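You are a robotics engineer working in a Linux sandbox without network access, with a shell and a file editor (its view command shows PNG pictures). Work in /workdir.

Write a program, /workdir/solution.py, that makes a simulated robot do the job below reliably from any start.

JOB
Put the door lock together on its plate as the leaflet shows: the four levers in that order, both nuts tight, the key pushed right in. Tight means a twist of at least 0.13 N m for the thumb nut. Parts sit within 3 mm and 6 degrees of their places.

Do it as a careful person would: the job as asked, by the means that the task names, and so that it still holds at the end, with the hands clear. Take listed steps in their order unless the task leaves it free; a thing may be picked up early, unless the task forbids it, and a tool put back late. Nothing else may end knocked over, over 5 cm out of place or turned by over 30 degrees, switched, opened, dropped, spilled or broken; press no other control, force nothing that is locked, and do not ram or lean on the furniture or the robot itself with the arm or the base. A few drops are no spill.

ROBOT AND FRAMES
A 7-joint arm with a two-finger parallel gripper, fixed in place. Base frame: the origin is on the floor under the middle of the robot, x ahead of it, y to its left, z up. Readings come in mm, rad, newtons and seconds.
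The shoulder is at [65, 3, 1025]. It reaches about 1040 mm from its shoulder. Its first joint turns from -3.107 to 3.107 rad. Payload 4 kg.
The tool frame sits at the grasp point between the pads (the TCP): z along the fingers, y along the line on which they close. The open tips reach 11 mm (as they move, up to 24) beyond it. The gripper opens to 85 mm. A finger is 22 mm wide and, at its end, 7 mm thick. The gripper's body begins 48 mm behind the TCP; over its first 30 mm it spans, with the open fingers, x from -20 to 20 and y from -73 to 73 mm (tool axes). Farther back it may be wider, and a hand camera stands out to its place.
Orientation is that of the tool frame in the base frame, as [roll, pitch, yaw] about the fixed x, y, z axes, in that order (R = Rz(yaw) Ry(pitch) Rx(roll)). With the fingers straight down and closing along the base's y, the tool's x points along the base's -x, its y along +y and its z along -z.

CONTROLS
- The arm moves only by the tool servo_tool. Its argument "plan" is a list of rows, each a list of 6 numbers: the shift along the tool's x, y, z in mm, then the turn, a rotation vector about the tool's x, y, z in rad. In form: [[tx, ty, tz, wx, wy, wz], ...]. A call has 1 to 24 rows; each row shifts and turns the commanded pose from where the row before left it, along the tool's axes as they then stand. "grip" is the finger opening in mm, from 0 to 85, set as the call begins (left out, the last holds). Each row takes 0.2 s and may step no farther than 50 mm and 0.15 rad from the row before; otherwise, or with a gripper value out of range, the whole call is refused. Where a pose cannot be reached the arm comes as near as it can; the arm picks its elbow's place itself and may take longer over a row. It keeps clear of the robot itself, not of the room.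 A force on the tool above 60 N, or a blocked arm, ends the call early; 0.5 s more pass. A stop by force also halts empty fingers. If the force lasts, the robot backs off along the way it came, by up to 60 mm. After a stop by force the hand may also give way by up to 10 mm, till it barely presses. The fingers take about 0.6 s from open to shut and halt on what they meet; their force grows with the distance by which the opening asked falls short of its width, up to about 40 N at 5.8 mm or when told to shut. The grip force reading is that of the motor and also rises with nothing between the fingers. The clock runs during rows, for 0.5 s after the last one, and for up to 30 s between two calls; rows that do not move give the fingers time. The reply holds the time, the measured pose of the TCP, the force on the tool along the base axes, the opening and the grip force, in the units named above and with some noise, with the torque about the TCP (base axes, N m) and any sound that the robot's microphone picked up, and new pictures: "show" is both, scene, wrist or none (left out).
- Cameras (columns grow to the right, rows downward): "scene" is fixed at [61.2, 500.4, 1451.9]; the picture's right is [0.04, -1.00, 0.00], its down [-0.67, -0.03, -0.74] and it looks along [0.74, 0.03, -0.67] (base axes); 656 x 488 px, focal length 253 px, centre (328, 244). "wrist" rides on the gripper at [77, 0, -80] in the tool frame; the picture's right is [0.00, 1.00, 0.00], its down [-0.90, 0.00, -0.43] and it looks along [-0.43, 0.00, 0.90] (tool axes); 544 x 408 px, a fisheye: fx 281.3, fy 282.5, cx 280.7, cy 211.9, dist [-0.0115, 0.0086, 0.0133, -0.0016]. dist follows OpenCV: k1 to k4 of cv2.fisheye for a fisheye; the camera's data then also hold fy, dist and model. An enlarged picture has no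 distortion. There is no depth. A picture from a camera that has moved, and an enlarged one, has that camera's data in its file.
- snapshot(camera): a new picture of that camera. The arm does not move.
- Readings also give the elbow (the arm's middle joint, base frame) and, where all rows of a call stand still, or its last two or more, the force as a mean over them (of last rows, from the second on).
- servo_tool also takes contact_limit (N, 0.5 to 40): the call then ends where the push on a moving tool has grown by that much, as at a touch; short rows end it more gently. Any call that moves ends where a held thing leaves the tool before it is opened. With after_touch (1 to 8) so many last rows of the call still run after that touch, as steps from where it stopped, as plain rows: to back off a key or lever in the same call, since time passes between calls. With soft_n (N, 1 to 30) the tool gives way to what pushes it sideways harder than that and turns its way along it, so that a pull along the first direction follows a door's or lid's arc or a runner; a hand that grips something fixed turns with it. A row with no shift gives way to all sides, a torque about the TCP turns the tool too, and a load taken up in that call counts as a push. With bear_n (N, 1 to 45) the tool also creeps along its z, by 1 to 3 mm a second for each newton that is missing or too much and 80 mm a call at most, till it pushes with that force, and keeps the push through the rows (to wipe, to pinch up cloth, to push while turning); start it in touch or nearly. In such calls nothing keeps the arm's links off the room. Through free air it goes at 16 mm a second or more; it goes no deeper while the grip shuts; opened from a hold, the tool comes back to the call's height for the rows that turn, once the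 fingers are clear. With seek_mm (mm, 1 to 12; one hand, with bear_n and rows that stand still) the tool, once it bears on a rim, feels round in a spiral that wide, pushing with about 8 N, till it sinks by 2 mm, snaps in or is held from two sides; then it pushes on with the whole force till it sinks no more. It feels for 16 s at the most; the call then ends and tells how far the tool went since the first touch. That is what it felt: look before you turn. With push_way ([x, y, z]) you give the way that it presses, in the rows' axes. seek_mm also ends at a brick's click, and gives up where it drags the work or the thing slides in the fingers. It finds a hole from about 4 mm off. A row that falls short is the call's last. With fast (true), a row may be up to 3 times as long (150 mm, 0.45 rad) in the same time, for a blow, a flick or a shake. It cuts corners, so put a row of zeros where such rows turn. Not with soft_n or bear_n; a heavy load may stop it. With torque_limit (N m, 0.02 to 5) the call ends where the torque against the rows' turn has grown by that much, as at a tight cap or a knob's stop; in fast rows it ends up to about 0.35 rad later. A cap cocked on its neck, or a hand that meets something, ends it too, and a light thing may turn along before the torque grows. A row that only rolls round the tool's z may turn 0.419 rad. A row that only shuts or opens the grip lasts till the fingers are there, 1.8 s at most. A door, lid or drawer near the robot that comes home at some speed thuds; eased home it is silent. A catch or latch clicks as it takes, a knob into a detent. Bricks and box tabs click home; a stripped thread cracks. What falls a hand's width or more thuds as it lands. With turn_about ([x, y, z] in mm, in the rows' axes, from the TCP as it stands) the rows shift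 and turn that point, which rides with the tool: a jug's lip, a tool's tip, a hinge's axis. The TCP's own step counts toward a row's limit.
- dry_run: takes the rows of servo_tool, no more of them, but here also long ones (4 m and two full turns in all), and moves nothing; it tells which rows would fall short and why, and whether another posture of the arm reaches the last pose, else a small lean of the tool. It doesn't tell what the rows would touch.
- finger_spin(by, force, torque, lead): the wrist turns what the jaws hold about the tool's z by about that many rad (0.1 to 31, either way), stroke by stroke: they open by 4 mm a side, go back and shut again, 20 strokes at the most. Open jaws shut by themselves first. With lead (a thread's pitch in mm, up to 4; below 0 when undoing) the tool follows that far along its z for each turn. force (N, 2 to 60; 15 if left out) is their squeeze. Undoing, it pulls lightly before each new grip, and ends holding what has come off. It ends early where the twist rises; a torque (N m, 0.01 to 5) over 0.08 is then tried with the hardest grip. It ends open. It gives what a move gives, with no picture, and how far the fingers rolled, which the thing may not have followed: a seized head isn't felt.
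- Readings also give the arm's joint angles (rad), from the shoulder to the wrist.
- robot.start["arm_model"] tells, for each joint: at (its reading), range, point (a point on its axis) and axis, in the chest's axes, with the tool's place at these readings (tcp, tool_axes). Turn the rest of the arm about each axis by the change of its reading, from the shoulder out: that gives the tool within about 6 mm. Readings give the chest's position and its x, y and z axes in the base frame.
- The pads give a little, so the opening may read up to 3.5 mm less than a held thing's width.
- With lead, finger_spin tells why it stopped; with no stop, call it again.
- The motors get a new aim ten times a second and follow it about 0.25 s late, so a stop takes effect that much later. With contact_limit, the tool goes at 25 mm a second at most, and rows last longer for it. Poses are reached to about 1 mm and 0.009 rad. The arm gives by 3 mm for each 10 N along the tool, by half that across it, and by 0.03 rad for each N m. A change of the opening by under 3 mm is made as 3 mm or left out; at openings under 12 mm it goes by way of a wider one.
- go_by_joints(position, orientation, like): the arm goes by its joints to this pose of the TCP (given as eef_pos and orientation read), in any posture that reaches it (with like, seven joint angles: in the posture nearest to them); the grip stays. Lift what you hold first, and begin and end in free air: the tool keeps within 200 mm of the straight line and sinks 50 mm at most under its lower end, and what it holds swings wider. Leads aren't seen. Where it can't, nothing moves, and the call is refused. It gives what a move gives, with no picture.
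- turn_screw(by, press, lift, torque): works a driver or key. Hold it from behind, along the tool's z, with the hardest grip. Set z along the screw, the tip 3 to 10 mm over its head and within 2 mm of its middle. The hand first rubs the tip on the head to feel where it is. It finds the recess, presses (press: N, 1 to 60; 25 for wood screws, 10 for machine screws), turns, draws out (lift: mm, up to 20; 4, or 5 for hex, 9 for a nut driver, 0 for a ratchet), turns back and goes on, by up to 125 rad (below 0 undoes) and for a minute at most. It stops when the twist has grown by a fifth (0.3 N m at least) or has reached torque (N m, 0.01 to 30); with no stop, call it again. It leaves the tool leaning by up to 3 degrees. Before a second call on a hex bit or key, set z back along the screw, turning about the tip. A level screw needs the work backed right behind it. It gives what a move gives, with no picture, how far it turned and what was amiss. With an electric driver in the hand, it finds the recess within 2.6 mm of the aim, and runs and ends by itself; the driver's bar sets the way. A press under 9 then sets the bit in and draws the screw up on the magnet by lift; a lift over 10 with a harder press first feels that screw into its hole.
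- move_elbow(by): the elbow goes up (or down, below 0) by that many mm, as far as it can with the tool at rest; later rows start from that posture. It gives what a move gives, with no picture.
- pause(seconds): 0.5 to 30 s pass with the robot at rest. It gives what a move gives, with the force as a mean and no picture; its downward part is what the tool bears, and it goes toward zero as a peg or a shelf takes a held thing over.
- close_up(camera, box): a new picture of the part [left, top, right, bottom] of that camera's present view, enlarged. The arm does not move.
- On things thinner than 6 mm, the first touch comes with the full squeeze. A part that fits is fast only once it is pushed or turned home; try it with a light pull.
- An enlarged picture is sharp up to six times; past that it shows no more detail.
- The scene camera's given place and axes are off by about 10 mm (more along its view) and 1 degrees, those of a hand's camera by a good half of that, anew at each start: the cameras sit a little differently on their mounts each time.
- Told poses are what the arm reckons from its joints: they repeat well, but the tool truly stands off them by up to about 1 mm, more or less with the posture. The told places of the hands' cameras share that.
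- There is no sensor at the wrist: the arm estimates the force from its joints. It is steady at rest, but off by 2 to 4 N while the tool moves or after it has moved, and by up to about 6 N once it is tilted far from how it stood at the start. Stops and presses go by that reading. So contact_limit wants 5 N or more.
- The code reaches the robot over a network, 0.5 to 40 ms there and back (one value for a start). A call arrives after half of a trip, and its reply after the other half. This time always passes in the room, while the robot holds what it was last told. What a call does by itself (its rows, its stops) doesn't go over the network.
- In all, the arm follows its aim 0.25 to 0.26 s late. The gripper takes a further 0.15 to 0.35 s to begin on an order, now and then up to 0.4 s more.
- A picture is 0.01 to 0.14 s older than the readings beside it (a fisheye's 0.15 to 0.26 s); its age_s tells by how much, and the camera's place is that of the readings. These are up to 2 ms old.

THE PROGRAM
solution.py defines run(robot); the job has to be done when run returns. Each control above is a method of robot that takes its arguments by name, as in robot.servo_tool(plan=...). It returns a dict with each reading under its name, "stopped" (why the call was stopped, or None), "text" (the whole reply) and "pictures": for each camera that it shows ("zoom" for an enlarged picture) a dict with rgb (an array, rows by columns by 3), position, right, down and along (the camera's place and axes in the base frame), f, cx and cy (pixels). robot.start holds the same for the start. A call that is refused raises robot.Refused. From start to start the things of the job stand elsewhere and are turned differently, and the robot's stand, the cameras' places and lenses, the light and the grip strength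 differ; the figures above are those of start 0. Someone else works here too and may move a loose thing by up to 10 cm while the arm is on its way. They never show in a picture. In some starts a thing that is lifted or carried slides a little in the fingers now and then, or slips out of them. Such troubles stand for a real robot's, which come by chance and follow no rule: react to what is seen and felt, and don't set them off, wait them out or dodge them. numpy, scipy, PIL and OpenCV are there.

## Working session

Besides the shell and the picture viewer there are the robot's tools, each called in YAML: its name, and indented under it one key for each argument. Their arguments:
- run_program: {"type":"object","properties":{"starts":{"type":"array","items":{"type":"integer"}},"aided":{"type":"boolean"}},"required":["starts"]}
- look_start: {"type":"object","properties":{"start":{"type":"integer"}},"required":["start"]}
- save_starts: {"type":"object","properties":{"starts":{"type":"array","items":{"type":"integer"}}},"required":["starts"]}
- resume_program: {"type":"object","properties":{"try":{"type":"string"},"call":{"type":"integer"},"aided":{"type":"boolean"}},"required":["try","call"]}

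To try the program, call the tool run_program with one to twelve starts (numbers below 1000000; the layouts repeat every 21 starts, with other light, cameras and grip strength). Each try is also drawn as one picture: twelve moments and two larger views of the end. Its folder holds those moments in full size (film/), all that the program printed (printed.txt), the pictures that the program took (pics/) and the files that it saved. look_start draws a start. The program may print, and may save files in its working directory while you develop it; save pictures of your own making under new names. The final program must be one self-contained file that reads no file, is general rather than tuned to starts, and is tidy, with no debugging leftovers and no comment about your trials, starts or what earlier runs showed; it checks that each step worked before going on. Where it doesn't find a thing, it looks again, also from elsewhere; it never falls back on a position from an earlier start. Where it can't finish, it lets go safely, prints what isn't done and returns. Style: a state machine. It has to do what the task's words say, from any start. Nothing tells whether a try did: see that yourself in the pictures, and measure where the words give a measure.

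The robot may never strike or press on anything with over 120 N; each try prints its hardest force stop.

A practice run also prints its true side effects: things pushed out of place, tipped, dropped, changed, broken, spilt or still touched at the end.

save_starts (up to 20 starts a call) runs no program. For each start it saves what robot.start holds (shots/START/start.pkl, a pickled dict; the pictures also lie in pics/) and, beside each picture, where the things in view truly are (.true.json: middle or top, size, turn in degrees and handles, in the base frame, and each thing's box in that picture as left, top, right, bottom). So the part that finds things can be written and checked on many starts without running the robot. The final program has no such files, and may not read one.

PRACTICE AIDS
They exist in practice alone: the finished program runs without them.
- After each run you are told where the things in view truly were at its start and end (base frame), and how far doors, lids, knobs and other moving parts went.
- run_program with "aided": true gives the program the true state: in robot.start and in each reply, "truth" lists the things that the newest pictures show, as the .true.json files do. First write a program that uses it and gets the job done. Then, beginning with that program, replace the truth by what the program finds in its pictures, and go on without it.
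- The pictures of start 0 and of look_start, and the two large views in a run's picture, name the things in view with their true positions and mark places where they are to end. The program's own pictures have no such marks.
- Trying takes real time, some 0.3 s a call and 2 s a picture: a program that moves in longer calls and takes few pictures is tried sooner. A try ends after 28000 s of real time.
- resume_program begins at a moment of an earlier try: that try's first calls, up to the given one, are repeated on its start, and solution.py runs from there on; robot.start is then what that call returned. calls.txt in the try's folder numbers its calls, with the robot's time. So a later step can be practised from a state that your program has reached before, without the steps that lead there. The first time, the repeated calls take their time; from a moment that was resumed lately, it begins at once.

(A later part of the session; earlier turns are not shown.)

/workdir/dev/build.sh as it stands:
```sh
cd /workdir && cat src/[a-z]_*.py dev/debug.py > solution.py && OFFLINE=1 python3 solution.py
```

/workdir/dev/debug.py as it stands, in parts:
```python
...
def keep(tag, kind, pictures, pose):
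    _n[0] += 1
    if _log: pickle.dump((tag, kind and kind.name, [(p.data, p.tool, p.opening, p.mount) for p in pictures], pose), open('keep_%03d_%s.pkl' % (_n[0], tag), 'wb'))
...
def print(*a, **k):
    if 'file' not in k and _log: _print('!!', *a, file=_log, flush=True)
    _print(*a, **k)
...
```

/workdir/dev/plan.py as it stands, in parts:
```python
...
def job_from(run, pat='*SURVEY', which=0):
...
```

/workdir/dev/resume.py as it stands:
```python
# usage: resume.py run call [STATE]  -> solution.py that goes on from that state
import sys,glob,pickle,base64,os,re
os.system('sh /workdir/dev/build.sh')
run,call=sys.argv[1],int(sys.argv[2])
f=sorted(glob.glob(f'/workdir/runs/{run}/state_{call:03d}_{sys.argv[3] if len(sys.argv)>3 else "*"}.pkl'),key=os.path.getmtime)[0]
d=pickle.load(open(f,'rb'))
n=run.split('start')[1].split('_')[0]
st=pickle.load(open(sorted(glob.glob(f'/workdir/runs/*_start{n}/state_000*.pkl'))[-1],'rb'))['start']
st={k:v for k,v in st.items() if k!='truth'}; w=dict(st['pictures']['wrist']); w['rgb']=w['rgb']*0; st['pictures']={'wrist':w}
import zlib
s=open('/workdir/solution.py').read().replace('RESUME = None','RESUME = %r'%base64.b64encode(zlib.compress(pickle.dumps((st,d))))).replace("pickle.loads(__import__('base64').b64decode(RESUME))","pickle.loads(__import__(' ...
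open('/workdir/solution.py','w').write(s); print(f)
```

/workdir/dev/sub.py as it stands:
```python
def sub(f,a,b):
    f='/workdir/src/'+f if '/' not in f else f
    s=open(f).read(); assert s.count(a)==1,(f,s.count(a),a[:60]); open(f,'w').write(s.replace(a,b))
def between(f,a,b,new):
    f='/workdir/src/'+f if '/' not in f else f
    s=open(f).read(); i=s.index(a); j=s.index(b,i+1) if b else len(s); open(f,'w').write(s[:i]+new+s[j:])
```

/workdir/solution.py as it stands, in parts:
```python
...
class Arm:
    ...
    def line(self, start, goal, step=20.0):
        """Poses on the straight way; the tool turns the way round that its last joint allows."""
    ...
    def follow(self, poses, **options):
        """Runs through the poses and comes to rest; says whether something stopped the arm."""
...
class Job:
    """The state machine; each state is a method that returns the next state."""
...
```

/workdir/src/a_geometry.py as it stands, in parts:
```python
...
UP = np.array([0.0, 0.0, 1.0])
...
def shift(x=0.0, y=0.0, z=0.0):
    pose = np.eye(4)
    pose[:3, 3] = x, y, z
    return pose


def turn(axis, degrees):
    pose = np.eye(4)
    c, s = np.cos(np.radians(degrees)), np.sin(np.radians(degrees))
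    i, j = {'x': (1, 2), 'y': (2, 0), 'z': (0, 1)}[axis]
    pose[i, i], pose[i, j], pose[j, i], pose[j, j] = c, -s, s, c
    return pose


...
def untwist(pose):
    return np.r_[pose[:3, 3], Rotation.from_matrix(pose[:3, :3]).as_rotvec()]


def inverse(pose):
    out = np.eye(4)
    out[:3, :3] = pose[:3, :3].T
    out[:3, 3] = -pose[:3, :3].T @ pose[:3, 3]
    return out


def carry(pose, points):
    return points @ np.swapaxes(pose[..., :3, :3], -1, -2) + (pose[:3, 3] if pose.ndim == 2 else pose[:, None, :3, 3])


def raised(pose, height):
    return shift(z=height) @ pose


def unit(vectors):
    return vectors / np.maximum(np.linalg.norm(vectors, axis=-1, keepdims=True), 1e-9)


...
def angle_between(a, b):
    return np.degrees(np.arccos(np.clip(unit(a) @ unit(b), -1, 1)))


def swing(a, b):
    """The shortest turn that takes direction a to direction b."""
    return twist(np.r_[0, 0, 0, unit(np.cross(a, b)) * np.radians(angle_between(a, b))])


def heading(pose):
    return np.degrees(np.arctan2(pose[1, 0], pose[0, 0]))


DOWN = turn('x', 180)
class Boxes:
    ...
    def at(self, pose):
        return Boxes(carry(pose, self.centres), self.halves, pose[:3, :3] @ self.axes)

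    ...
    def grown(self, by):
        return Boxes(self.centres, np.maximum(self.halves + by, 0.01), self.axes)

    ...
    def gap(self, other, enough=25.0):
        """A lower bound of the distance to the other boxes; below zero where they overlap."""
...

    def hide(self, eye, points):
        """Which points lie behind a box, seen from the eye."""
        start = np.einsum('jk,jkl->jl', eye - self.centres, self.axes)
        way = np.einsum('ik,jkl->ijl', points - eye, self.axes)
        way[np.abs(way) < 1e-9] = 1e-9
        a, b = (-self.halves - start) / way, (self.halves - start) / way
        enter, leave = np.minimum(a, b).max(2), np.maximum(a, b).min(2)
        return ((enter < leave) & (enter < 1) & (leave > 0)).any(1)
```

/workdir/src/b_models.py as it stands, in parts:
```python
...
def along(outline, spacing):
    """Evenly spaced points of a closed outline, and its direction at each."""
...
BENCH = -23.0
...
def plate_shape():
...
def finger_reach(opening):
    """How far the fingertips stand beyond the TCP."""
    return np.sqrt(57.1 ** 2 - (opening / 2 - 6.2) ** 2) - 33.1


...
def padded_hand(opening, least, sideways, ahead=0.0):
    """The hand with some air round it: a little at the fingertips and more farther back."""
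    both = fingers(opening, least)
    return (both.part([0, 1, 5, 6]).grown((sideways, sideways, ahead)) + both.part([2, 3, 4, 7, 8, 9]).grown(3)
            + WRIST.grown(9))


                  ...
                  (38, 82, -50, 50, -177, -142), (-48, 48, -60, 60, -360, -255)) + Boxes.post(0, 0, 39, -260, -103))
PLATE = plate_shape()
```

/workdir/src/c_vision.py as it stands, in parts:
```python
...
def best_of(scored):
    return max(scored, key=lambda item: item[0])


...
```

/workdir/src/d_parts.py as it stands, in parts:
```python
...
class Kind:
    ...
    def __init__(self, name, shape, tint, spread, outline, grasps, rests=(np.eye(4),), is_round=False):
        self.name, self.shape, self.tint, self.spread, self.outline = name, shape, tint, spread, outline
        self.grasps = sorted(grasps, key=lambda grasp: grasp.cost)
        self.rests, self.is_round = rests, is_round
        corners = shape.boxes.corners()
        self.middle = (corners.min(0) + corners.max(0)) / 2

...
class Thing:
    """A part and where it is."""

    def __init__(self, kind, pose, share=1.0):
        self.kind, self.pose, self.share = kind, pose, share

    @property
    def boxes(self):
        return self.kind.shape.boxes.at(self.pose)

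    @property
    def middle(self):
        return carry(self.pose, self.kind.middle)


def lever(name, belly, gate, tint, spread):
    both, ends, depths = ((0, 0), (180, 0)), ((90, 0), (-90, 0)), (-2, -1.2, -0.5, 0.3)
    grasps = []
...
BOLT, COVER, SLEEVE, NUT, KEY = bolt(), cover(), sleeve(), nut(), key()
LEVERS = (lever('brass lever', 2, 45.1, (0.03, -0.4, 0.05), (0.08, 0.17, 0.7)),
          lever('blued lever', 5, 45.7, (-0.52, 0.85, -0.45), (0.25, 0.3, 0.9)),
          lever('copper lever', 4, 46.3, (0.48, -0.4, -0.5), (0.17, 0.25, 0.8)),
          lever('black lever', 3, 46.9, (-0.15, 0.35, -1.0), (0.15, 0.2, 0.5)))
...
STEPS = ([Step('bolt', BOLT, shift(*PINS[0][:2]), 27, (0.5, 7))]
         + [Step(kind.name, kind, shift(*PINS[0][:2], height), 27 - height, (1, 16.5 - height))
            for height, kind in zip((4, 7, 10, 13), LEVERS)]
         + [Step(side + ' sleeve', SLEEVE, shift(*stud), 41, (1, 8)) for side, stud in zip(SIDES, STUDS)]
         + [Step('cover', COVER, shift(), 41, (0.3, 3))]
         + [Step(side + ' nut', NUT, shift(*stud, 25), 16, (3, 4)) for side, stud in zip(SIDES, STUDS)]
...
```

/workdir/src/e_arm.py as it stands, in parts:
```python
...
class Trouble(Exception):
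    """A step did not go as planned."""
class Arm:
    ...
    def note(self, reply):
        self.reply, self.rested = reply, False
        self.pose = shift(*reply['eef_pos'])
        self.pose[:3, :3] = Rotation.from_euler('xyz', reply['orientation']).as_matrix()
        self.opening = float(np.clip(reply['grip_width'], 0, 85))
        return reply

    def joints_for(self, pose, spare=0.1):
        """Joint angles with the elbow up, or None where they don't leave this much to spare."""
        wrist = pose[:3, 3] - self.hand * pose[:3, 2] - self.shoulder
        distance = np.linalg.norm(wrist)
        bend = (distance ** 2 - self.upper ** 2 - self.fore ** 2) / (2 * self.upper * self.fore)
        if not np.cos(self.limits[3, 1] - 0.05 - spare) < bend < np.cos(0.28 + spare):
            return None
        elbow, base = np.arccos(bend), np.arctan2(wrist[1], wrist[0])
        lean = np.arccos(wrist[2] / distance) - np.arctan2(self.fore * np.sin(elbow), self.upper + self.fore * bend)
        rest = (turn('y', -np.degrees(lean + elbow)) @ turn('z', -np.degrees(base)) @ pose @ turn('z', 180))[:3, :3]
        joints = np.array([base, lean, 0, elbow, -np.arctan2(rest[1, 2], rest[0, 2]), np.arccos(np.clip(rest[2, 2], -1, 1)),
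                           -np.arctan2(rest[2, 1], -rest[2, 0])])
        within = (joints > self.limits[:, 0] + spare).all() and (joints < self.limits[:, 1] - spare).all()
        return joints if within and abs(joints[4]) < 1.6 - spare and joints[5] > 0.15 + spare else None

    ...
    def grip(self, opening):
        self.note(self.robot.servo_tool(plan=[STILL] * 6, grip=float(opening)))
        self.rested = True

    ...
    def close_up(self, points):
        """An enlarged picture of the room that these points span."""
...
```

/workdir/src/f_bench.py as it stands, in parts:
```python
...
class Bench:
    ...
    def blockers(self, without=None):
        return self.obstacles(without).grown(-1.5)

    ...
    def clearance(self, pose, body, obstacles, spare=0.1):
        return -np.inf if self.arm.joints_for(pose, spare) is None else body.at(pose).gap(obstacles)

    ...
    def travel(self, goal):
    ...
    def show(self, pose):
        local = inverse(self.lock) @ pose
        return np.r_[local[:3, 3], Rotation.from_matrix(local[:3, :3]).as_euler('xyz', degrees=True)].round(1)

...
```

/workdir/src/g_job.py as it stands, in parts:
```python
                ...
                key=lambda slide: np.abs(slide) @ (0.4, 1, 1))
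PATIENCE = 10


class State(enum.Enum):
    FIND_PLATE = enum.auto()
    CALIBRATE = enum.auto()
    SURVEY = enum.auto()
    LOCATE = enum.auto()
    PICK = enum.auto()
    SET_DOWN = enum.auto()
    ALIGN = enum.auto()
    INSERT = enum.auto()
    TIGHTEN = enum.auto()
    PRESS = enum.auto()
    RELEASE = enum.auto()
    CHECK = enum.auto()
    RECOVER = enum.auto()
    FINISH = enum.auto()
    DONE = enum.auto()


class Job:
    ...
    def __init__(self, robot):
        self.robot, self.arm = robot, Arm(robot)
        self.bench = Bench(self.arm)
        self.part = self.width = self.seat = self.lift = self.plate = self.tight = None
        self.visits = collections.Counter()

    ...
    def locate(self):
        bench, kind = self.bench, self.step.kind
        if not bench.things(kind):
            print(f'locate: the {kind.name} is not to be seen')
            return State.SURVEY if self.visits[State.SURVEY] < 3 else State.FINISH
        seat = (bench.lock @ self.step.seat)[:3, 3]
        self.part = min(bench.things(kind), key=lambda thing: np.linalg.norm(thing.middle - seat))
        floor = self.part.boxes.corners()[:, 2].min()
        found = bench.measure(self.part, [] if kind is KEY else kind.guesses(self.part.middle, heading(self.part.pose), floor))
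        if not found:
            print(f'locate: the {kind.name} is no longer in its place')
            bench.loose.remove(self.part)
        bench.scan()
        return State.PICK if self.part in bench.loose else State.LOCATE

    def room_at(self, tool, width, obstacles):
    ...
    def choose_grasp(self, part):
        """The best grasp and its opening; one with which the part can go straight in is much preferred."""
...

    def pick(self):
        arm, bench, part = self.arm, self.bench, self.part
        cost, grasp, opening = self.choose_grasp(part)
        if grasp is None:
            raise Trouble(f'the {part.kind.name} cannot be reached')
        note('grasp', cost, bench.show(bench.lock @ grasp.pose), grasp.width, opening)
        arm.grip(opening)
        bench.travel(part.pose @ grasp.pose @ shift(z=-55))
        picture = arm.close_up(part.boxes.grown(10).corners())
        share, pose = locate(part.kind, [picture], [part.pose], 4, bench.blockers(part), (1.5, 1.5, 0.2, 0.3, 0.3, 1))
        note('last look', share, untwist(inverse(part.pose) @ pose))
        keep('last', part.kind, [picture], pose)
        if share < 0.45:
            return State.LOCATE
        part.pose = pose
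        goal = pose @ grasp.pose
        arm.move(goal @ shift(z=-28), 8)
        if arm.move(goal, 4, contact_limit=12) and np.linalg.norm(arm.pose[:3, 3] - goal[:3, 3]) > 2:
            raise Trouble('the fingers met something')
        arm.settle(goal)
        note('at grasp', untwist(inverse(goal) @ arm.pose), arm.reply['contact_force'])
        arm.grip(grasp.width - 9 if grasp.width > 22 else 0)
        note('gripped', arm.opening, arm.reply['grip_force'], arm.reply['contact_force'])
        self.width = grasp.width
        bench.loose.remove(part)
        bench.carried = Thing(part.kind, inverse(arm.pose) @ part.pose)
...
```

View /workdir/dev/t1.png

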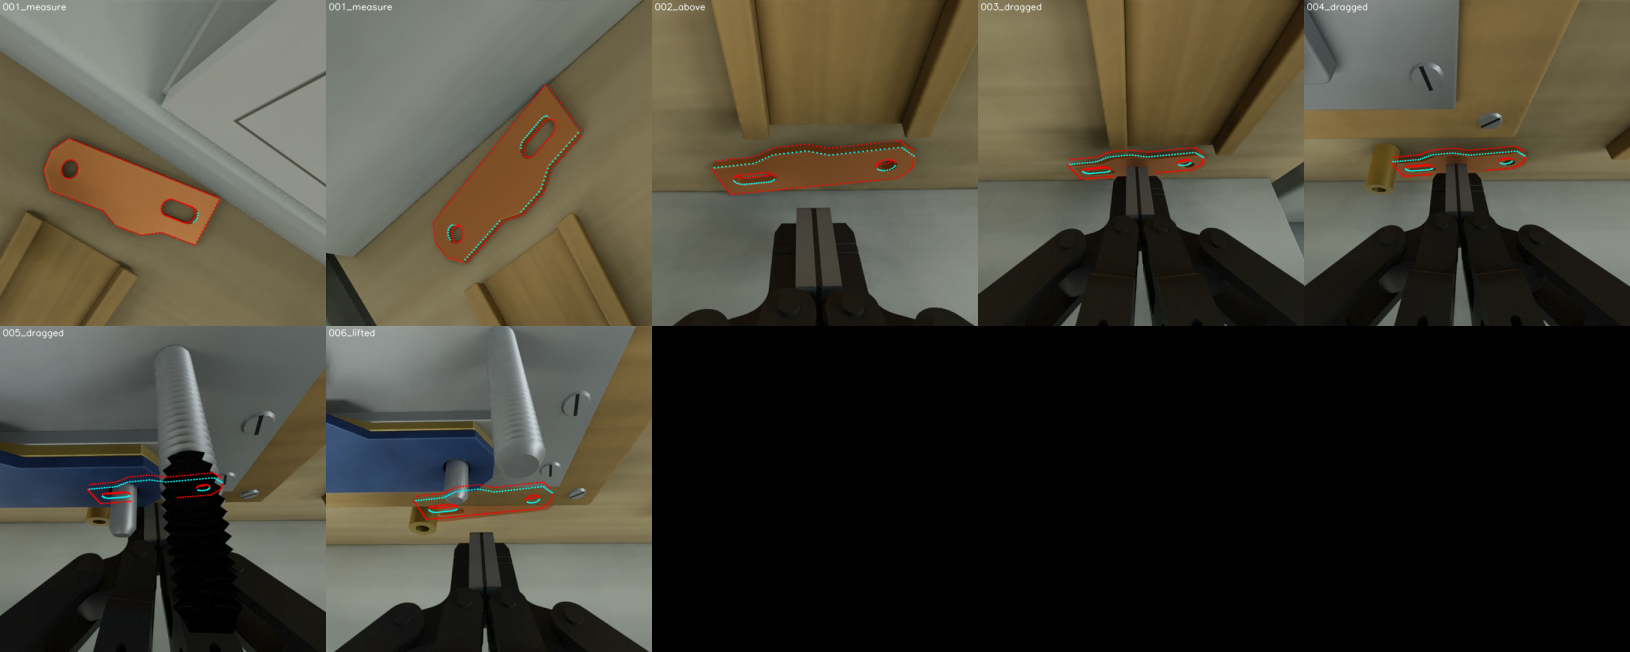

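```bash
cd /workdir && cat dev/sub.py && python3 - <<'E'
exec(open('dev/sub.py').read())
sub('src/a_geometry.py','''    def hide(self, eye, points):''','''    @property
    def tops(self):
        return self.centres[:, 2] + (np.abs(self.axes[:, 2]) * self.halves).sum(1)

    def floors(self, points):
        """The top of the highest level box under each point."""
        offset = np.einsum('ijk,jkl->ijl', points[:, None] - self.centres, self.axes)
        under = (np.abs(offset[..., :2]) < self.halves[:, :2]).all(2) & (self.tops < points[:, 2:] + 1)
        return np.where(under, self.tops, -1e6).max(1)

    def hide(self, eye, points):''')
sub('src/g_job.py','''    PICK = enum.auto()
''','''    DRAG = enum.auto()
    PICK = enum.auto()
''')
sub('src/g_job.py','''self.part = self.width = self.seat = self.lift = self.plate = self.tight = None''','''self.part = self.plan = self.width = self.seat = self.lift = self.plate = self.tight = None''')
sub('src/g_job.py','''        return State.PICK if self.part in bench.loose else State.LOCATE
''','''        if self.part not in bench.loose:
            return State.LOCATE
        cost, *self.plan = self.choose_grasp(self.part)
        drag = self.choose_drag(self.part, cost) if cost > FAIR_GRASP and kind.slides and self.visits[State.DRAG] < 5 else None
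        if not drag and cost == np.inf:
            raise Trouble(f'the {kind.name} cannot be reached')
        self.plan = drag or self.plan
        note('plan', cost, bool(drag))
        return State.DRAG if drag else State.PICK
''')
sub('src/g_job.py','PATIENCE = 10\n','PATIENCE = 10\nFAIR_GRASP = 7\n')
between('src/g_job.py','    def pick(self):','        if arm.move(goal, 4, contact_limit=12)','''    def pressing(self, point, obstacles):
        """Tool poses that set a corner of the shut fingertips on a point, the most upright first."""
        poses = []
        for lean, yaw in itertools.product((12, -12, 20, 25, 30, 35, 40), (-90, 90)):
            pose = turn('z', heading(self.bench.lock)) @ turn('x', lean) @ turn('z', yaw) @ DOWN
            corners = carry(pose, np.array([[side, 0, finger_reach(0)] for side in (-11, 11)]))
            poses.append(shift(*(point - corners[corners[:, 2].argmin()])) @ pose)
        return [pose for pose in poses if all(self.bench.clearance(raised(pose, height), SHUT_HAND, obstacles) > 0 for height in (0, 25))]

    def choose_drag(self, part, cost):
        """How to slide a part to where it is easier to take: the tool's pose on it and the shift, or None."""
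        bench, obstacles, face = self.bench, self.bench.obstacles(part), part.boxes.part([0])
        half, normal = face.halves[0, 2], part.pose[:3, 2] * np.sign(part.pose[2, 2])
        supports = bench.fixed.grown((-2.5, -2.5, 0))
        points = face.centres + (np.mgrid[-1:1:41j, -1:1:11j, :1].reshape(3, -1).T * (face.halves - 2.5)) @ face.axes[0].T
        floors = supports.floors(points)
        floor = floors[points[:, 2] - half - floors < 5].max(initial=0)
        point = min(points[abs(floors - floor) < 1], key=lambda point: np.linalg.norm(point - part.middle), default=part.middle)
        flat = shift(*point[:2], floor + half) @ swing(normal, UP) @ shift(*-point) @ part.pose
        walls = obstacles.part(obstacles.tops > floor + 1)
        tools = self.pressing(np.r_[point[:2], floor + 2 * half], obstacles)

        def awkwardness(move):
            moved = Thing(part.kind, shift(*move) @ flat)
            room = moved.boxes.gap(walls, 15)
            return max(carry(inverse(bench.lock), moved.middle)[1] - 15, 0) / 5 + (15 - room) / 5 + np.linalg.norm(move) / 100, room

        now, least = awkwardness(np.zeros(3))
        best = (min(cost, 30) + now - 1, None)
        for angle in range(0, 360, 10) if least > -1 else ():
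            ends, free = [], tools
            for distance in range(5, 160, 5):
                move = distance * (bench.lock @ turn('z', angle))[:3, 0]
                score, room = awkwardness(move)
                free = [tool for tool in free if bench.clearance(shift(*move) @ tool, SHUT_HAND, obstacles) > 0]
                if not free or room < min(least, 2) or abs(supports.floors((point + move)[None])[0] - floor) > 1:
                    break
                ends += [(-score, (free[0], move))] * (distance >= 20)
            if ends and -best_of(ends)[0] < min(best[0], now + 0.5):
                score, drag = best_of(ends)
                pose, part.pose = part.pose, shift(*drag[1]) @ flat
                best = min(best, (min(self.choose_grasp(part)[0], 30) - score, drag), key=lambda item: item[0])
                part.pose = pose
        if best[1] is None and angle_between(normal, UP) > 15:
            return next(((tool, 12 * unit(normal * (1, 1, 0))) for tool in self.pressing(part.middle + half * normal, obstacles)), None)
        return best[1]

    def still_there(self):
        """A last look at the part from close by, which also corrects its pose."""
        part = self.part
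        picture = self.arm.close_up(part.boxes.grown(10).corners())
        share, pose = locate(part.kind, [picture], [part.pose], 4, self.bench.blockers(part), (1.5, 1.5, 0.2, 0.3, 0.3, 1))
        note('last look', share, untwist(inverse(part.pose) @ pose))
        keep('last', part.kind, [picture], pose)
        if share < 0.45:
            print(f'the {part.kind.name} has moved')
            return False
        part.pose = pose
        return True

    def drag(self):
        """Presses the shut fingertips on the part and slides it along."""
        arm, bench, (tool, move) = self.arm, self.bench, self.plan
        note('drag', bench.show(tool), bench.lock[:3, :3].T @ move)
        arm.grip(0)
        bench.travel(raised(tool, 25))
        if not self.still_there():
            return State.LOCATE
        if not arm.move(raised(tool, -4), 1.2, contact_limit=6) or arm.pose[2, 3] > tool[2, 3] + 6:
            raise Trouble(f'the fingertips do not find the {self.part.kind.name}')
        arm.rest()
        note('touch', arm.pose[2, 3] - tool[2, 3])
        tool = raised(tool, np.clip(arm.pose[2, 3] - tool[2, 3], -2, 1) - 3)
        arm.move(tool)
        stopped = arm.move(shift(*move) @ tool, 4, contact_limit=15)
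        note('dragged', stopped, arm.reply['contact_force'])
        keep('dragged', self.part.kind, [arm.close_up(self.part.boxes.at(shift(*move)).grown(20).corners())], shift(*move) @ self.part.pose)
        self.part.pose = shift(*((arm.pose - tool)[:3, 3] * (1, 1, 0))) @ self.part.pose
        arm.move(raised(arm.pose, 25), 4)
        return State.LOCATE

    def pick(self):
        arm, bench, part, (grasp, opening) = self.arm, self.bench, self.part, self.plan
        note('grasp', bench.show(bench.lock @ grasp.pose), grasp.width, opening)
        arm.grip(opening)
        bench.travel(part.pose @ grasp.pose @ shift(z=-55))
        arm.move(part.pose @ grasp.pose @ shift(z=-30), 8)
        if not self.still_there():
            return State.LOCATE
        goal = part.pose @ grasp.pose
''')
sub('src/b_models.py','PLATE = plate_shape()','SHUT_HAND = padded_hand(0, 0, 0.5, -1.5)\nPLATE = plate_shape()')
sub('src/d_parts.py','''        self.rests, self.is_round = rests, is_round
''','''        self.rests, self.is_round = rests, is_round
        self.slides = not is_round and name != 'key'
''')
E
sed -n '/def pick/,/def holding/p' src/g_job.py
cat > dev/t_drag.py <<'E'
__name__='x'
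exec(open('/workdir/dev/plan.py').read())
job=job_from('022_start4','*LOCATE'); b=job.bench; k=LEVERS[2]
others=[t for t in b.loose if t.kind not in LEVERS[:3] and t.kind is not BOLT]
b.built=[Thing(s.kind,b.lock@s.seat) for s in STEPS[:3]]
def rest(x,y,r,p,w,z=0):
    pose=b.lock@shift(x,y,0)@turn('z',w)@turn('y',p)@turn('x',r); return raised(pose,b.lock[2,3]+BENCH+z-k.shape.boxes.at(pose).corners()[:,2].min())
C=dict(s13=(-170.7,95.4,-26.6,-.9,5.8),s12=(-197.5,96.1,-24.1,-.4,-5),s4=(-220.3,93.9,-28.8,-4.3,-7.7),s6=(-211.8,93.7,-28.8,-2.2,-1.1),s18=(-203.9,89.5,-35,-.9,-6),
 s0=(-187,88,0,-9.5,-4,1.5),s1=(-159,90,0,8,-25),s2=(-202,83,0,0,-6,8),flat=(-201.2,112.2,0,0,9.6),flat13=(-170.7,103,0,0,5.8),near=(-195,-140,24,0,-8))
for name in sys.argv[1:] or C:
    part=job.part=Thing(k,rest(*C[name])); b.loose=others+[part]; print(name,b.show(part.pose))
    for i in range(4):
        t=time.time(); cost,g,op=job.choose_grasp(part); d=job.choose_drag(part,cost) if cost>FAIR_GRASP else None
        if not d: print(f'   grasp {cost:.1f}',g and (g.width,op,b.show(b.lock@g.pose)),f'{time.time()-t:.1f}s'); break
        tool,move=d; c=carry(inverse(b.lock)@tool,np.array([[s,0,finger_reach(0)] for s in (-11,11)])); c=c[c[:,2].argmin()]
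        print(f'   cost {cost:.1f} drag at',c.round(1),'lean %.0f'%angle_between(tool[:3,2],-UP),'move',(b.lock[:3,:3].T@move).round(0),f'{time.time()-t:.1f}s')
        m=part.middle+move; z=c[2]+b.lock[2,3]-1.5
        if abs(np.linalg.norm(move)-12)<.1: z=b.lock[2,3]+BENCH+1.5; m=part.middle+move*.6
        part.pose=shift(*m[:2],max(z,b.lock[2,3]+BENCH+1.5))@turn('z',heading(part.pose))@shift(*-k.middle)
E
python3 dev/t_drag.py
```

```text
def sub(f,a,b):
    f='/workdir/src/'+f if '/' not in f else f
    s=open(f).read(); assert s.count(a)==1,(f,s.count(a),a[:60]); open(f,'w').write(s.replace(a,b))
def between(f,a,b,new):
    f='/workdir/src/'+f if '/' not in f else f
    s=open(f).read(); i=s.index(a); j=s.index(b,i+1) if b else len(s); open(f,'w').write(s[:i]+new+s[j:])
    def pick(self):
        arm, bench, part, (grasp, opening) = self.arm, self.bench, self.part, self.plan
        note('grasp', bench.show(bench.lock @ grasp.pose), grasp.width, opening)
        arm.grip(opening)
        bench.travel(part.pose @ grasp.pose @ shift(z=-55))
        arm.move(part.pose @ grasp.pose @ shift(z=-30), 8)
        if not self.still_there():
            return State.LOCATE
        goal = part.pose @ grasp.pose
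        if arm.move(goal, 4, contact_limit=12) and np.linalg.norm(arm.pose[:3, 3] - goal[:3, 3]) > 2:
            raise Trouble('the fingers met something')
        arm.settle(goal)
        note('at grasp', untwist(inverse(goal) @ arm.pose), arm.reply['contact_force'])
        arm.grip(grasp.width - 9 if grasp.width > 22 else 0)
        note('gripped', arm.opening, arm.reply['grip_force'], arm.reply['contact_force'])
        self.width = grasp.width
        bench.loose.remove(part)
        bench.carried = Thing(part.kind, inverse(arm.pose) @ part.pose)
        self.check_grip()
        arm.move(raised(arm.pose, 34 if part.kind is KEY else 12), 4)
        self.check_grip()
        return State.ALIGN

    def holding(self):
s13 [-170.7   95.4  -18.2  -26.6   -0.9    5.8]
   cost inf drag at [-143.4   97.7  -14.2] lean 25 move [-2. 12.  0.] 0.2s
   grasp inf None 0.6s
s12 [-197.5   96.1  -18.7  -24.1   -0.4   -5. ]
   cost 21.7 drag at [-155.1   87.1  -12. ] lean 20 move [ -0. -80.   0.] 0.3s
   grasp 3.3 (25, 37, array([ 34. ,  -2. ,  23.7, 180. ,   0. ,   0. ])) 0.0s
s4 [-220.3   93.9  -17.6  -28.8   -4.3   -7.7]
   cost 28.1 drag at [-204.5   86.8  -12. ] lean 20 move [ -0. -75.   0.] 0.3s
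   grasp 2.9 (25, 37, array([ 39. ,  -2. ,  21.4, 180. ,   0. ,   0. ])) 0.0s
s6 [-211.8   93.7  -17.8  -28.8   -2.2   -1.1]
   cost 22.1 drag at [-204.9   87.3  -12. ] lean 20 move [ -0. -80.   0.] 0.3s
   grasp 1.9 (25, 37, array([ 34. ,  -2. ,  21.4, 180. ,   0. ,   0. ])) 0.0s
s18 [-203.9   89.5  -16.9  -35.    -0.9   -6. ]
   cost 20.5 drag at [-156.4   84.1  -12. ] lean 20 move [ -0. -75.   0.] 0.4s
   grasp 3.3 (25, 37, array([ 34. ,  -2. ,  23.7, 180. ,   0. ,   0. ])) 0.0s
s0 [-187.    88.   -19.8    0.    -9.5   -4. ]
   cost inf drag at [-156.2   84.2  -12. ] lean 20 move [ -0. -70.   0.] 0.6s
   grasp 3.3 (25, 37, array([ 34. ,  -2. ,  23.7, 180. ,   0. ,   0. ])) 0.0s
s1 [-159.   90.  -14.   -0.    8.  -25.]
   cost inf drag at [-153.6   80.4  -12. ] lean 20 move [ -0. -65.   0.] 0.8s
   grasp 2.9 (25, 37, array([ 39. ,  -2. ,  21.4, 180. ,   0. ,   0. ])) 0.0s
s2 [-202.   83.  -15.    0.    0.   -6.]
   cost 16.8 drag at [-156.2   76.6  -12. ] lean 20 move [ -0. -65.   0.] 0.7s
   grasp 3.3 (25, 37, array([ 34. ,  -2. ,  23.7, 180. ,   0. ,   0. ])) 0.0s
flat [-201.2  112.2  -23.     0.     0.     9.6]
   grasp inf None 0.2s
flat13 [-170.7  103.   -23.     0.     0.     5.8]
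   grasp inf None 0.5s
near [-195.  -140.   -17.1   24.     0.    -8. ]
   cost inf drag at [-168.2 -146.8  -15.2] lean 12 move [ -2. -12.   0.] 0.6s
   grasp 6.3 (21, 33, array([ 59. ,   0. ,  23.9, 180. ,   0. ,   0. ])) 0.2s
```

```bash
cd /workdir && cat > dev/t_x.py <<'E'
import sys; sys.argv=sys.argv[:1]+['s4']
exec(open('/workdir/dev/t_drag.py').read())
print(job.arm.limits.T, job.arm.shoulder, b.lock[:3,3])
b.loose=others; ob=b.obstacles()
for y in (104,110,116,122):
  for lean in (20,25,30,35,40,45):
    pose = turn('z', heading(b.lock)) @ turn('x', lean) @ turn('z', -90) @ DOWN
    corners = carry(pose, np.array([[side, 0, finger_reach(0)] for side in (-11, 11)]))
    pose=shift(*(carry(b.lock,np.array([-174,y,BENCH+3.])) - corners[corners[:, 2].argmin()])) @ pose
    g=[min(SHUT_HAND.part([i]).at(raised(pose,h)).gap(ob) for h in (0,25)) for i in range(len(SHUT_HAND.centres))]
    print(y,lean,job.arm.joints_for(pose,-.3),np.round(g,0)[[0,1,4,5,6,10,11,12,13,14,15]])
E
python3 dev/t_x.py; cat dev/hand.py | head -30
```

```text
s4 [-220.3   93.9  -17.6  -28.8   -4.3   -7.7]
   cost 28.1 drag at [-204.5   86.8  -12. ] lean 20 move [ -0. -75.   0.] 0.3s
   grasp 2.9 (25, 37, array([ 39. ,  -2. ,  21.4, 180. ,   0. ,   0. ])) 0.0s
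[[-3.05 -2.2  -3.05  0.03 -3.05 -2.04 -3.05]
 [ 3.05  2.2   3.05  2.53  3.05  2.04  3.05]] [  60.     0.  1024.8] [501.42 416.31 763.44]
104 20 [1.04 1.05 0.   1.11 0.14 0.65 2.8 ] [  5.  13.   1.   1.  10.  -0. -12.  25.  25.  25.  12.]
104 25 [1.05 1.01 0.   1.25 0.24 0.47 2.69] [ 5. 12.  6.  6. 18.  6. -1. 25. 25. 25. 23.]
104 30 [1.06 0.98 0.   1.37 0.45 0.31 2.48] [ 5. 12. 10. 12. 25. 13. 10. 24. 25. 25. 25.]
104 35 [1.07 0.97 0.   1.47 0.97 0.19 1.94] [ 5. 12. 14. 18. 25. 20. 20. 12. 25. 25. 25.]
104 40 [1.09 0.97 0.   1.56 1.9  0.2  1.01] [ 5. 12. 15. 23. 25. 25. 25.  3. 25. 25. 25.]
104 45 None [ 4. 11. 12. 25. 25. 25. 25. -6. 25. 25. 25.]
110 20 [1.04 1.06 0.   1.08 0.14 0.66 2.8 ] [  3.   9.  -4.  -5.   4.  -6. -17.  25.  25.  25.   7.]
110 25 [1.05 1.02 0.   1.22 0.23 0.49 2.7 ] [ 4. 10.  0.  0. 12.  0. -6. 25. 25. 25. 18.]
110 30 [1.06 0.99 0.   1.34 0.42 0.33 2.51] [ 5. 11.  5.  6. 20.  7.  4. 25. 25. 25. 25.]
110 35 [1.07 0.98 0.   1.45 0.91 0.2  2.01] [ 5. 12.  9. 12. 25. 14. 15. 17. 25. 25. 25.]
110 40 [1.08 0.98 0.   1.54 1.83 0.19 1.08] [ 5. 12. 13. 17. 25. 20. 25.  8. 25. 25. 25.]
110 45 None [ 4. 11. 12. 23. 25. 25. 25. -4. 25. 25. 25.]
116 20 [1.03 1.07 0.   1.05 0.13 0.68 2.81] [ -3.   3.  -6. -11.  -2. -11. -23.  25.  25.  25.   1.]
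116 25 [1.04 1.03 0.   1.19 0.22 0.51 2.72] [ -2.   4.  -5.  -6.   6.  -6. -12.  25.  25.  25.  12.]
116 30 [1.06 1.   0.   1.31 0.4  0.34 2.53] [-1.  5. -0.  0. 14.  1. -1. 25. 25. 25. 22.]
116 35 [1.07 0.99 0.   1.42 0.85 0.21 2.07] [ 0.  7.  4.  6. 22.  8.  9. 21. 25. 25. 25.]
116 40 [1.08 0.98 0.   1.51 1.76 0.19 1.16] [ 2.  9.  9. 11. 25. 14. 20.  8. 25. 25. 25.]
116 45 None [ 3. 10. 12. 17. 25. 21. 25. -4. 25. 25. 25.]
122 20 [1.03 1.09 0.   1.02 0.13 0.7  2.82] [ -9.  -3.  -7. -16.  -8. -13. -28.  25.  25.  25.  -4.]
122 25 [1.04 1.04 0.   1.16 0.21 0.52 2.73] [ -8.  -2.  -6. -11.   0. -10. -17.  25.  25.  25.   7.]
122 30 [1.05 1.01 0.   1.29 0.38 0.36 2.55] [-7. -1. -5. -6.  8. -5. -7. 25. 25. 25. 17.]
122 35 [1.06 1.   0.   1.4  0.79 0.22 2.13] [-6.  1. -1. -0. 16.  2.  4. 21. 25. 25. 25.]
122 40 [1.08 0.99 0.   1.49 1.68 0.18 1.24] [-4.  3.  4.  5. 23.  8. 14.  8. 25. 25. 25.]
122 45 None [-3.  4.  8. 11. 25. 15. 23. -4. 25. 25. 25.]
exec(open('/workdir/dev/lib0.py').read())
outs=[]
def boxedges(c,h,R=np.eye(3)):
    import itertools
    P=np.array(list(itertools.product((-1,1),repeat=3)))
    return [(c+R@(P[i]*h),c+R@(P[j]*h)) for i in range(8) for j in range(i) if np.abs(P[i]-P[j]).sum()==2]
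for name,ax in (('hand-90_85',0),('hand0_85',1),('hand0_58',1),('hand0_30',1),('hand0_14',1),('hand90_30',0)):
    p,r=pickle.load(open(f'runs/009_start1/{name}.pkl','rb'))
    R=Rot.from_euler('xyz',r['orientation']).as_matrix(); t=np.array(r['eef_pos'])
    s=2.5
    a,b=np.meshgrid(np.arange(-130,130,1/s),np.arange(-260,40,1/s))
    X=np.zeros(a.shape+(3,)); X[...,ax]=a; X[...,2]=b
    uv=project(p,X.reshape(-1,3)@R.T+t).reshape(a.shape+(2,)).astype(np.float32)
    im=cv2.remap(p['rgb'][:,:,::-1].copy(),uv[...,0],uv[...,1],cv2.INTER_CUBIC)
    im=(255*(im/255.)**0.55).astype(np.uint8)
    for g in range(-120,130,20):
        cv2.line(im,(int((g+130)*s),0),(int((g+130)*s),2000),(0,0,255) if g==0 else (255,255,0),1); cv2.putText(im,str(g),(int((g+130)*s)+2,12),0,0.35,(0,0,255),1)
    for g in range(-240,60,20):
        cv2.line(im,(0,int((g+260)*s)),(2000,int((g+260)*s)),(0,0,255) if g==0 else (255,255,0),1); cv2.putText(im,str(g),(2,int((g+260)*s)-2),0,0.35,(0,0,255),1)
    outs.append(im)
    print(name, R.T@(p['position']-t))
cv2.imwrite('dev/t1.png',np.vstack([np.hstack(outs[:3]),np.hstack(outs[3:])]))
```

```bash
cd /workdir && ls runs/016_start13/state* && cat > dev/x_sing.py <<'E'

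def locate_(self):
    arm, bench = self.arm, self.bench
    arm.grip(0)
    def at(x, y, z, lean): return bench.lock @ shift(x, y, z) @ turn('x', lean) @ turn('z', -90) @ DOWN
    bench.travel(at(-180, 70, 70, 15))
    def go(x, y, z, lean, step=6):
        goal = at(x, y, z, lean); t = arm.reply['time']
        poses = arm.line(arm.pose, goal, step); n = len(poses)
        arm.follow(poses)
        j = arm.joints_for(goal, -1.0)
        note((x, y, z, lean), n, 'dt %.1f' % (arm.reply['time'] - t), 'err', untwist(inverse(goal) @ arm.pose) * (1, 1, 1, 57, 57, 57), np.array(arm.reply['joint angles']), j, arm.reply['contact_force'])
    for lean in (25, 30, 35, 40, 45, 50): go(-180, 80, 70, lean)
    go(-180, 80, 70, 35)
    for x in range(-140, 170, 40): go(x, 80, 80, 35)
    go(140, 60, 80, 15); go(0, 0, 90, 0)
    go(0, 60, 90, 25); go(0, 60, 90, 45); go(-100, 60, 90, 45); go(-100, 0, 90, 0)
    return State.DONE
Job.locate = locate_
E
c=$(ls runs/016_start13/state_*LOCATE.pkl | head -1 | sed 's/.*state_0*//;s/_.*//'); echo $c; python3 dev/resume.py 016_start13 $c LOCATE && cat dev/x_sing.py >> solution.py
```

```text
runs/016_start13/state_000_FIND_PLATE.pkl
runs/016_start13/state_005_CALIBRATE.pkl
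runs/016_start13/state_024_SURVEY.pkl
runs/016_start13/state_052_LOCATE.pkl
runs/016_start13/state_083_FINISH.pkl
runs/016_start13/state_083_RECOVER.pkl
52
/workdir/runs/016_start13/state_052_LOCATE.pkl
```

resume_program:
  try: "016_start13"
  call: 52
  aided: true

```text
start 13: the program ran to its end; ended at 160 s after 29 calls; force stops 0; side effects: none; picture: runs/028_start13/film.png
truly, at the start (base frame, mm): lock bolt middle [248.0, 332.0, 746.0], turned 122.0 degrees; brass lever middle [344.0, 520.0, 749.0], turned -48.0 degrees; blued lever middle [287.0, 394.0, 747.0], turned -40.0 degrees; copper lever middle [435.0, 552.0, 747.0], turned -38.0 degrees; black lever middle [294.0, 466.0, 749.0], turned -45.0 degrees; spacer sleeve middle [535.0, 174.0, 751.0], turned -46.0 degrees; spacer sleeve middle [378.0, 358.0, 751.0], turned 89.0 degrees; lock cover middle [630.0, 277.0, 752.0], turned 10.0 degrees; door key middle [592.0, 133.0, 775.0], turned -45.0 degrees; thumb nut middle [460.0, 243.0, 748.0], turned 9.0 degrees; thumb nut middle [452.0, 135.0, 748.0], turned 173.0 degrees; green drawer middle [698.0, 73.0, 784.0], turned -45.0 degrees; teal drawer middle [776.0, 151.0, 784.0], turned -45.0 degrees
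truly, at the end (base frame, mm): lock bolt middle [248.0, 332.0, 746.0], turned 122.0 degrees; brass lever middle [344.0, 520.0, 749.0], turned -48.0 degrees; blued lever middle [287.0, 394.0, 747.0], turned -40.0 degrees; copper lever middle [435.0, 552.0, 747.0], turned -38.0 degrees; black lever middle [294.0, 466.0, 749.0], turned -45.0 degrees; spacer sleeve middle [535.0, 174.0, 751.0], turned -46.0 degrees; spacer sleeve middle [378.0, 358.0, 751.0], turned 89.0 degrees; lock cover middle [630.0, 277.0, 752.0], turned 10.0 degrees; thumb nut middle [460.0, 243.0, 748.0], turned 9.0 degrees; thumb nut middle [452.0, 135.0, 748.0], turned 173.0 degrees; leaflet middle [602.0, 517.0, 995.0], turned -45.0 degrees; name plate middle [175.0, 660.0, 750.0], turned -45.0 degrees; brass cap middle [124.0, 598.0, 746.0], turned 135.0 degrees; knurled nut middle [81.0, 555.0, 749.0], turned 135.0 degrees; knurled nut middle [42.0, 516.0, 749.0], turned 135.0 degrees; brass cap middle [81.0, 640.0, 746.0], turned 135.0 degrees
```

```bash
cd /workdir && cat runs/028_start13/log.txt | cut -c1-230
```

```text
== LOCATE bolt t=65 call 52 cpu 1
(-180, 80, 70, 25) 2 dt 2.1 err [ 0.76  0.14  0.38  0.08  0.02 -0.28] [ 0.66  0.96 -0.81  1.49  1.23  0.8   1.98] [1.09 0.78 0.   1.52 0.3  0.44 2.6 ] [0.3, -0.9, -0.3]
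(-180, 80, 70, 30) 1 dt 1.9 err [-0.17  0.35 -0.06 -0.3   0.03  0.03] [ 0.68  0.91 -0.74  1.59  1.38  0.68  1.8 ] [1.11 0.76 0.   1.61 0.54 0.3  2.35] [0.8, -0.3, -0.6]
(-180, 80, 70, 35) 1 dt 2.0 err [-0.63  0.06  0.03 -0.04 -0.12  0.08] [ 0.78  0.85 -0.56  1.69  1.55  0.55  1.54] [1.12 0.76 0.   1.7  1.09 0.21 1.79] [2.2, 0.0, 0.1]
(-180, 80, 70, 40) 1 dt 2.1 err [-0.26  0.06  0.31  0.27  0.18 -0.06] [ 0.79  0.85 -0.54  1.76  1.82  0.56  1.26] [1.14 0.76 0.   1.78 1.88 0.23 0.99] [1.1, 0.5, 0.6]
(-180, 80, 70, 45) 1 dt 2.0 err [ 0.31 -0.5   0.06 -0.17 -0.32  0.14] [ 0.77  0.88 -0.59  1.84  2.11  0.68  1.  ] [1.15 0.77 0.   1.86 2.32 0.34 0.53] [0.9, -0.3, -0.4]
(-180, 80, 70, 50) 1 dt 1.9 err [-0.02  0.28 -0.33  0.12  0.21  0.02] [ 0.76  0.91 -0.61  1.9   2.27  0.79  0.86] [1.17 0.8  0.   1.92 2.52 0.49 0.32] [1.8, 0.3, 0.1]
(-180, 80, 70, 35) 2 dt 2.5 err [ 0.23  0.35  0.29 -0.07 -0.24  0.03] [ 0.78  0.84 -0.55  1.69  1.55  0.54  1.54] [1.12 0.76 0.   1.7  1.09 0.21 1.79] [0.8, -0.8, -0.2]
(-140, 80, 80, 35) 7 dt 3.2 err [-0.62 -0.46 -0.34  0.18  0.22 -0.2 ] [ 0.69  0.81 -0.56  1.72  1.51  0.5   1.63] [1.04 0.72 0.   1.74 1.03 0.16 1.91] [-0.2, 0.8, -0.8]
(-100, 80, 80, 35) 7 dt 3.1 err [ 0.07 -0.06  0.88  0.05 -0.24  0.03] [ 0.61  0.79 -0.54  1.76  1.56  0.43  1.63] [0.96 0.71 0.   1.77 1.01 0.11 2.  ] [0.1, 1.1, 0.7]
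(-60, 80, 80, 35) 7 dt 3.1 err [ 0.03  0.14 -0.3  -0.49  0.11  0.17] [ 0.53  0.78 -0.54  1.77  1.54  0.37  1.72] [0.87 0.7  0.   1.79 0.79 0.06 2.29] [0.5, -0.5, -1.8]
(-20, 80, 80, 35) 49 dt 12.8 err [ 0.5  -0.17  0.35  0.26 -0.12 -0.48] [ 0.81  0.7   0.02  1.79 -0.38  0.04 -2.75] [ 0.79  0.7   0.    1.79 -0.11  0.04 -3.02] [0.2, 0.7, -0.6]
(20, 80, 80, 35) 7 dt 3.1 err [-0.13  0.3  -0.19  0.21  0.22  0.17] [ 0.67  0.7  -0.05  1.78 -0.36  0.06 -2.69] [ 0.7   0.7   0.    1.78 -0.86  0.07 -2.2 ] [1.0, -0.3, 0.1]
(60, 80, 80, 35) 7 dt 3.1 err [ 0.1   0.2   0.01 -0.1  -0.18  0.31] [ 0.52  0.72 -0.14  1.76 -0.33  0.06 -2.62] [ 0.62  0.71  0.    1.76 -1.02  0.12 -1.98] [-0.3, 0.8, -1.1]
(100, 80, 80, 35) 7 dt 3.1 err [-0.29  0.1   0.53 -0.    0.22 -0.3 ] [ 0.41  0.74 -0.19  1.72 -0.3   0.11 -2.56] [ 0.53  0.72  0.    1.73 -1.03  0.17 -1.9 ] [1.4, -0.7, -1.1]
(140, 80, 80, 35) 7 dt 3.2 err [ 0.13 -0.33 -0.86 -0.25 -0.12 -0.06] [ 0.29  0.76 -0.26  1.68 -0.29  0.14 -2.49] [ 0.46  0.74  0.    1.69 -0.99  0.23 -1.88] [0.2, -0.2, 0.0]
(140, 60, 80, 15) 4 dt 2.5 err [ 0.41  0.44  0.58 -0.15 -0.01  0.2 ] [ 0.56  0.8   0.12  1.36 -0.25  0.74 -2.68] [ 0.5   0.8   0.    1.36 -0.11  0.73 -2.77] [0.1, 0.1, 0.3]
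(0, 0, 90, 0) 26 dt 7.6 err [-0.17  0.68  0.47  0.2   0.11  0.15] [ 0.94  0.78  0.33  1.36 -0.27  1.04 -2.91] [ 0.75  0.77  0.    1.36 -0.    1.02 -3.1 ] [0.1, -0.9, -0.6]
(0, 60, 90, 25) 10 dt 3.7 err [-0.09  0.18 -0.55  0.06  0.19 -0.43] [ 0.88  0.68  0.21  1.67 -0.4   0.4  -2.74] [ 0.75  0.68  0.    1.67 -0.06  0.36 -3.04] [0.1, -0.6, -0.2]
(0, 60, 90, 45) 3 dt 2.5 err [ 0.63 -0.32  0.31 -0.14 -0.21  0.35] [ 0.46  0.72 -0.39  2.   -0.41 -0.38 -2.55] None [1.2, -0.3, 0.3]
(-100, 60, 90, 45) 49 dt 12.6 err [-0.63 -0.62  0.58  0.22  0.14  0.43] [ 1.77  1.2   1.41  2.01  1.04 -0.93  1.33] None [1.2, 1.0, -0.7]
(-100, 0, 90, 0) 11 dt 3.9 err [ 0.31 -0.31 -0.43  0.09 -0.29 -0.31] [ 1.52  1.13  1.38  1.37  2.04 -1.48  0.59] [ 0.93  0.78  0.    1.34 -0.    1.03  3.01] [-0.2, -1.7, -0.6]
```

```bash
cd /workdir && python3 - <<'E'
exec(open('dev/sub.py').read())
sub('e_arm.py','joints[5] > 0.15 + spare','joints[5] > 0.02 + spare')
sub('g_job.py','''        point = min(points[abs(floors - floor) < 1], key=lambda point: np.linalg.norm(point - part.middle), default=part.middle)
''','''        aim = part.middle - 5 * bench.lock[:3, 1]
        point = min(points[abs(floors - floor) < 1], key=lambda point: np.linalg.norm(point - aim), default=aim)
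''')
s=open('dev/t_drag.py').read().replace("job_from('022_start4','*LOCATE')","job_from(os.environ.get('RUN','022_start4'),'*LOCATE')")
open('dev/t_drag.py','w').write(s)
E
for r in 022_start4 016_start13 022_start5 022_start6 022_start1; do echo == $r; RUN=$r python3 dev/t_drag.py s13 flat near; done
```

```text
== 022_start4
s13 [-170.7   95.4  -18.2  -26.6   -0.9    5.8]
   cost 23.8 drag at [-143.4   97.7  -14.2] lean 25 move [-2. 12.  0.] 0.2s
   cost inf drag at [-144.5   99.7  -20.7] lean 25 move [45. -0.  0.] 0.9s
   cost inf drag at [-99.5  99.7 -20.7] lean 25 move [ -8. -44.   0.] 6.4s
   grasp inf None 0.8s
flat [-201.2  112.2  -23.     0.     0.     9.6]
   cost inf drag at [-173.8  110.4  -20.7] lean 30 move [-153.  -27.    0.] 1.8s
   cost inf drag at [-326.4   83.4  -20.7] lean 12 move [-13. -74.   0.] 4.3s
   grasp 3.3 (25, 37, array([ 34. ,  -2. ,  23.7, 180. ,   0. ,   0. ])) 0.0s
near [-195.  -140.   -17.1   24.     0.    -8. ]
   cost inf drag at [-168.2 -146.8  -15.2] lean 12 move [ -2. -12.   0.] 0.6s
   grasp 6.3 (21, 33, array([ 59. ,   0. ,  23.9, 180. ,   0. ,   0. ])) 0.2s
== 016_start13
s13 [-170.7   95.4  -18.2  -26.6   -0.9    5.8]
   cost inf drag at [-143.4   97.7  -14.2] lean 25 move [-2. 12.  0.] 0.2s
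   cost inf drag at [-144.5   99.7  -20.7] lean 25 move [45. -0.  0.] 2.9s
   cost inf drag at [-99.5  99.7 -20.7] lean 25 move [ -8. -44.   0.] 10.1s
   grasp inf None 0.8s
flat [-201.2  112.2  -23.     0.     0.     9.6]
   cost inf drag at [-173.8  110.4  -20.7] lean 30 move [-153.  -27.    0.] 5.4s
   cost inf drag at [-326.4   83.4  -20.7] lean 12 move [-13. -74.   0.] 4.2s
   grasp 3.3 (25, 37, array([ 34. ,  -2. ,  23.7, 180. ,   0. ,   0. ])) 0.0s
near [-195.  -140.   -17.1   24.     0.    -8. ]
   cost inf drag at [-168.2 -146.8  -15.2] lean 12 move [ -2. -12.   0.] 0.7s
   grasp 6.3 (21, 33, array([ 59. ,  -0. ,  23.9, 180. ,   0. ,   0. ])) 0.2s
== 022_start5
s13 [-170.7   95.4  -18.2  -26.6   -0.9    5.8]
   grasp inf None 0.1s
flat [-201.2  112.2  -23.     0.     0.     9.6]
   cost inf drag at [-173.8  110.4  -20.7] lean 30 move [-153.  -27.    0.] 2.0s
   cost inf drag at [-326.4   83.4  -20.7] lean 12 move [-13. -74.   0.] 3.1s
   grasp 3.3 (25, 37, array([ 34. ,  -2. ,  23.7, 180. ,   0. ,   0. ])) 0.0s
near [-195.  -140.   -17.1   24.     0.    -8. ]
   cost inf drag at [-168.2 -146.8  -15.2] lean 12 move [ -2. -12.   0.] 0.4s
   grasp 6.3 (21, 33, array([ 59. ,   0. ,  23.9, 180. ,   0. ,   0. ])) 0.2s
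== 022_start6
s13 [-170.7   95.4  -18.2  -26.6   -0.9    5.8]
   cost 23.8 drag at [-143.4   97.7  -14.2] lean 25 move [-2. 12.  0.] 0.3s
   cost inf drag at [-144.5   99.7  -20.7] lean 25 move [45.  0.  0.] 2.5s
   cost inf drag at [-99.5  99.7 -20.7] lean 25 move [ 52. -30.   0.] 11.5s
   grasp inf None 4.5s
flat [-201.2  112.2  -23.     0.     0.     9.6]
   cost inf drag at [-173.8  110.4  -20.7] lean 30 move [-153.  -27.    0.] 3.2s
   cost inf drag at [-326.4   83.4  -20.7] lean 20 move [ 27. -75.   0.] 5.1s
   grasp 3.3 (25, 37, array([ 34. ,  -2. ,  23.7, 180. ,   0. ,   0. ])) 0.0s
near [-195.  -140.   -17.1   24.     0.    -8. ]
   cost inf drag at [-168.2 -146.8  -15.2] lean 12 move [ -2. -12.   0.] 0.7s
   grasp 6.3 (21, 33, array([ 59. ,   0. ,  23.9, 180. ,   0. ,   0. ])) 0.2s
== 022_start1
s13 [-170.7   95.4  -18.2  -26.6   -0.9    5.8]
   cost 23.8 drag at [-143.4   97.7  -14.2] lean 25 move [-2. 12.  0.] 0.2s
   cost inf drag at [-144.5   99.7  -20.7] lean 25 move [45. -0.  0.] 0.9s
   cost inf drag at [-99.5  99.7 -20.7] lean 25 move [ -8. -44.   0.] 2.7s
   grasp inf None 0.4s
flat [-201.2  112.2  -23.     0.     0.     9.6]
   cost inf drag at [-173.8  110.4  -20.7] lean 30 move [-153.  -27.    0.] 1.2s
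   cost inf drag at [-326.4   83.4  -20.7] lean 25 move [-13. -74.   0.] 6.0s
   grasp inf None 8.7s
near [-195.  -140.   -17.1   24.     0.    -8. ]
   cost inf drag at [-168.2 -146.8  -15.2] lean 12 move [ -2. -12.   0.] 0.6s
   grasp 6.3 (21, 33, array([ 59. ,   0. ,  23.9, 180. ,   0. ,   0. ])) 0.2s
```

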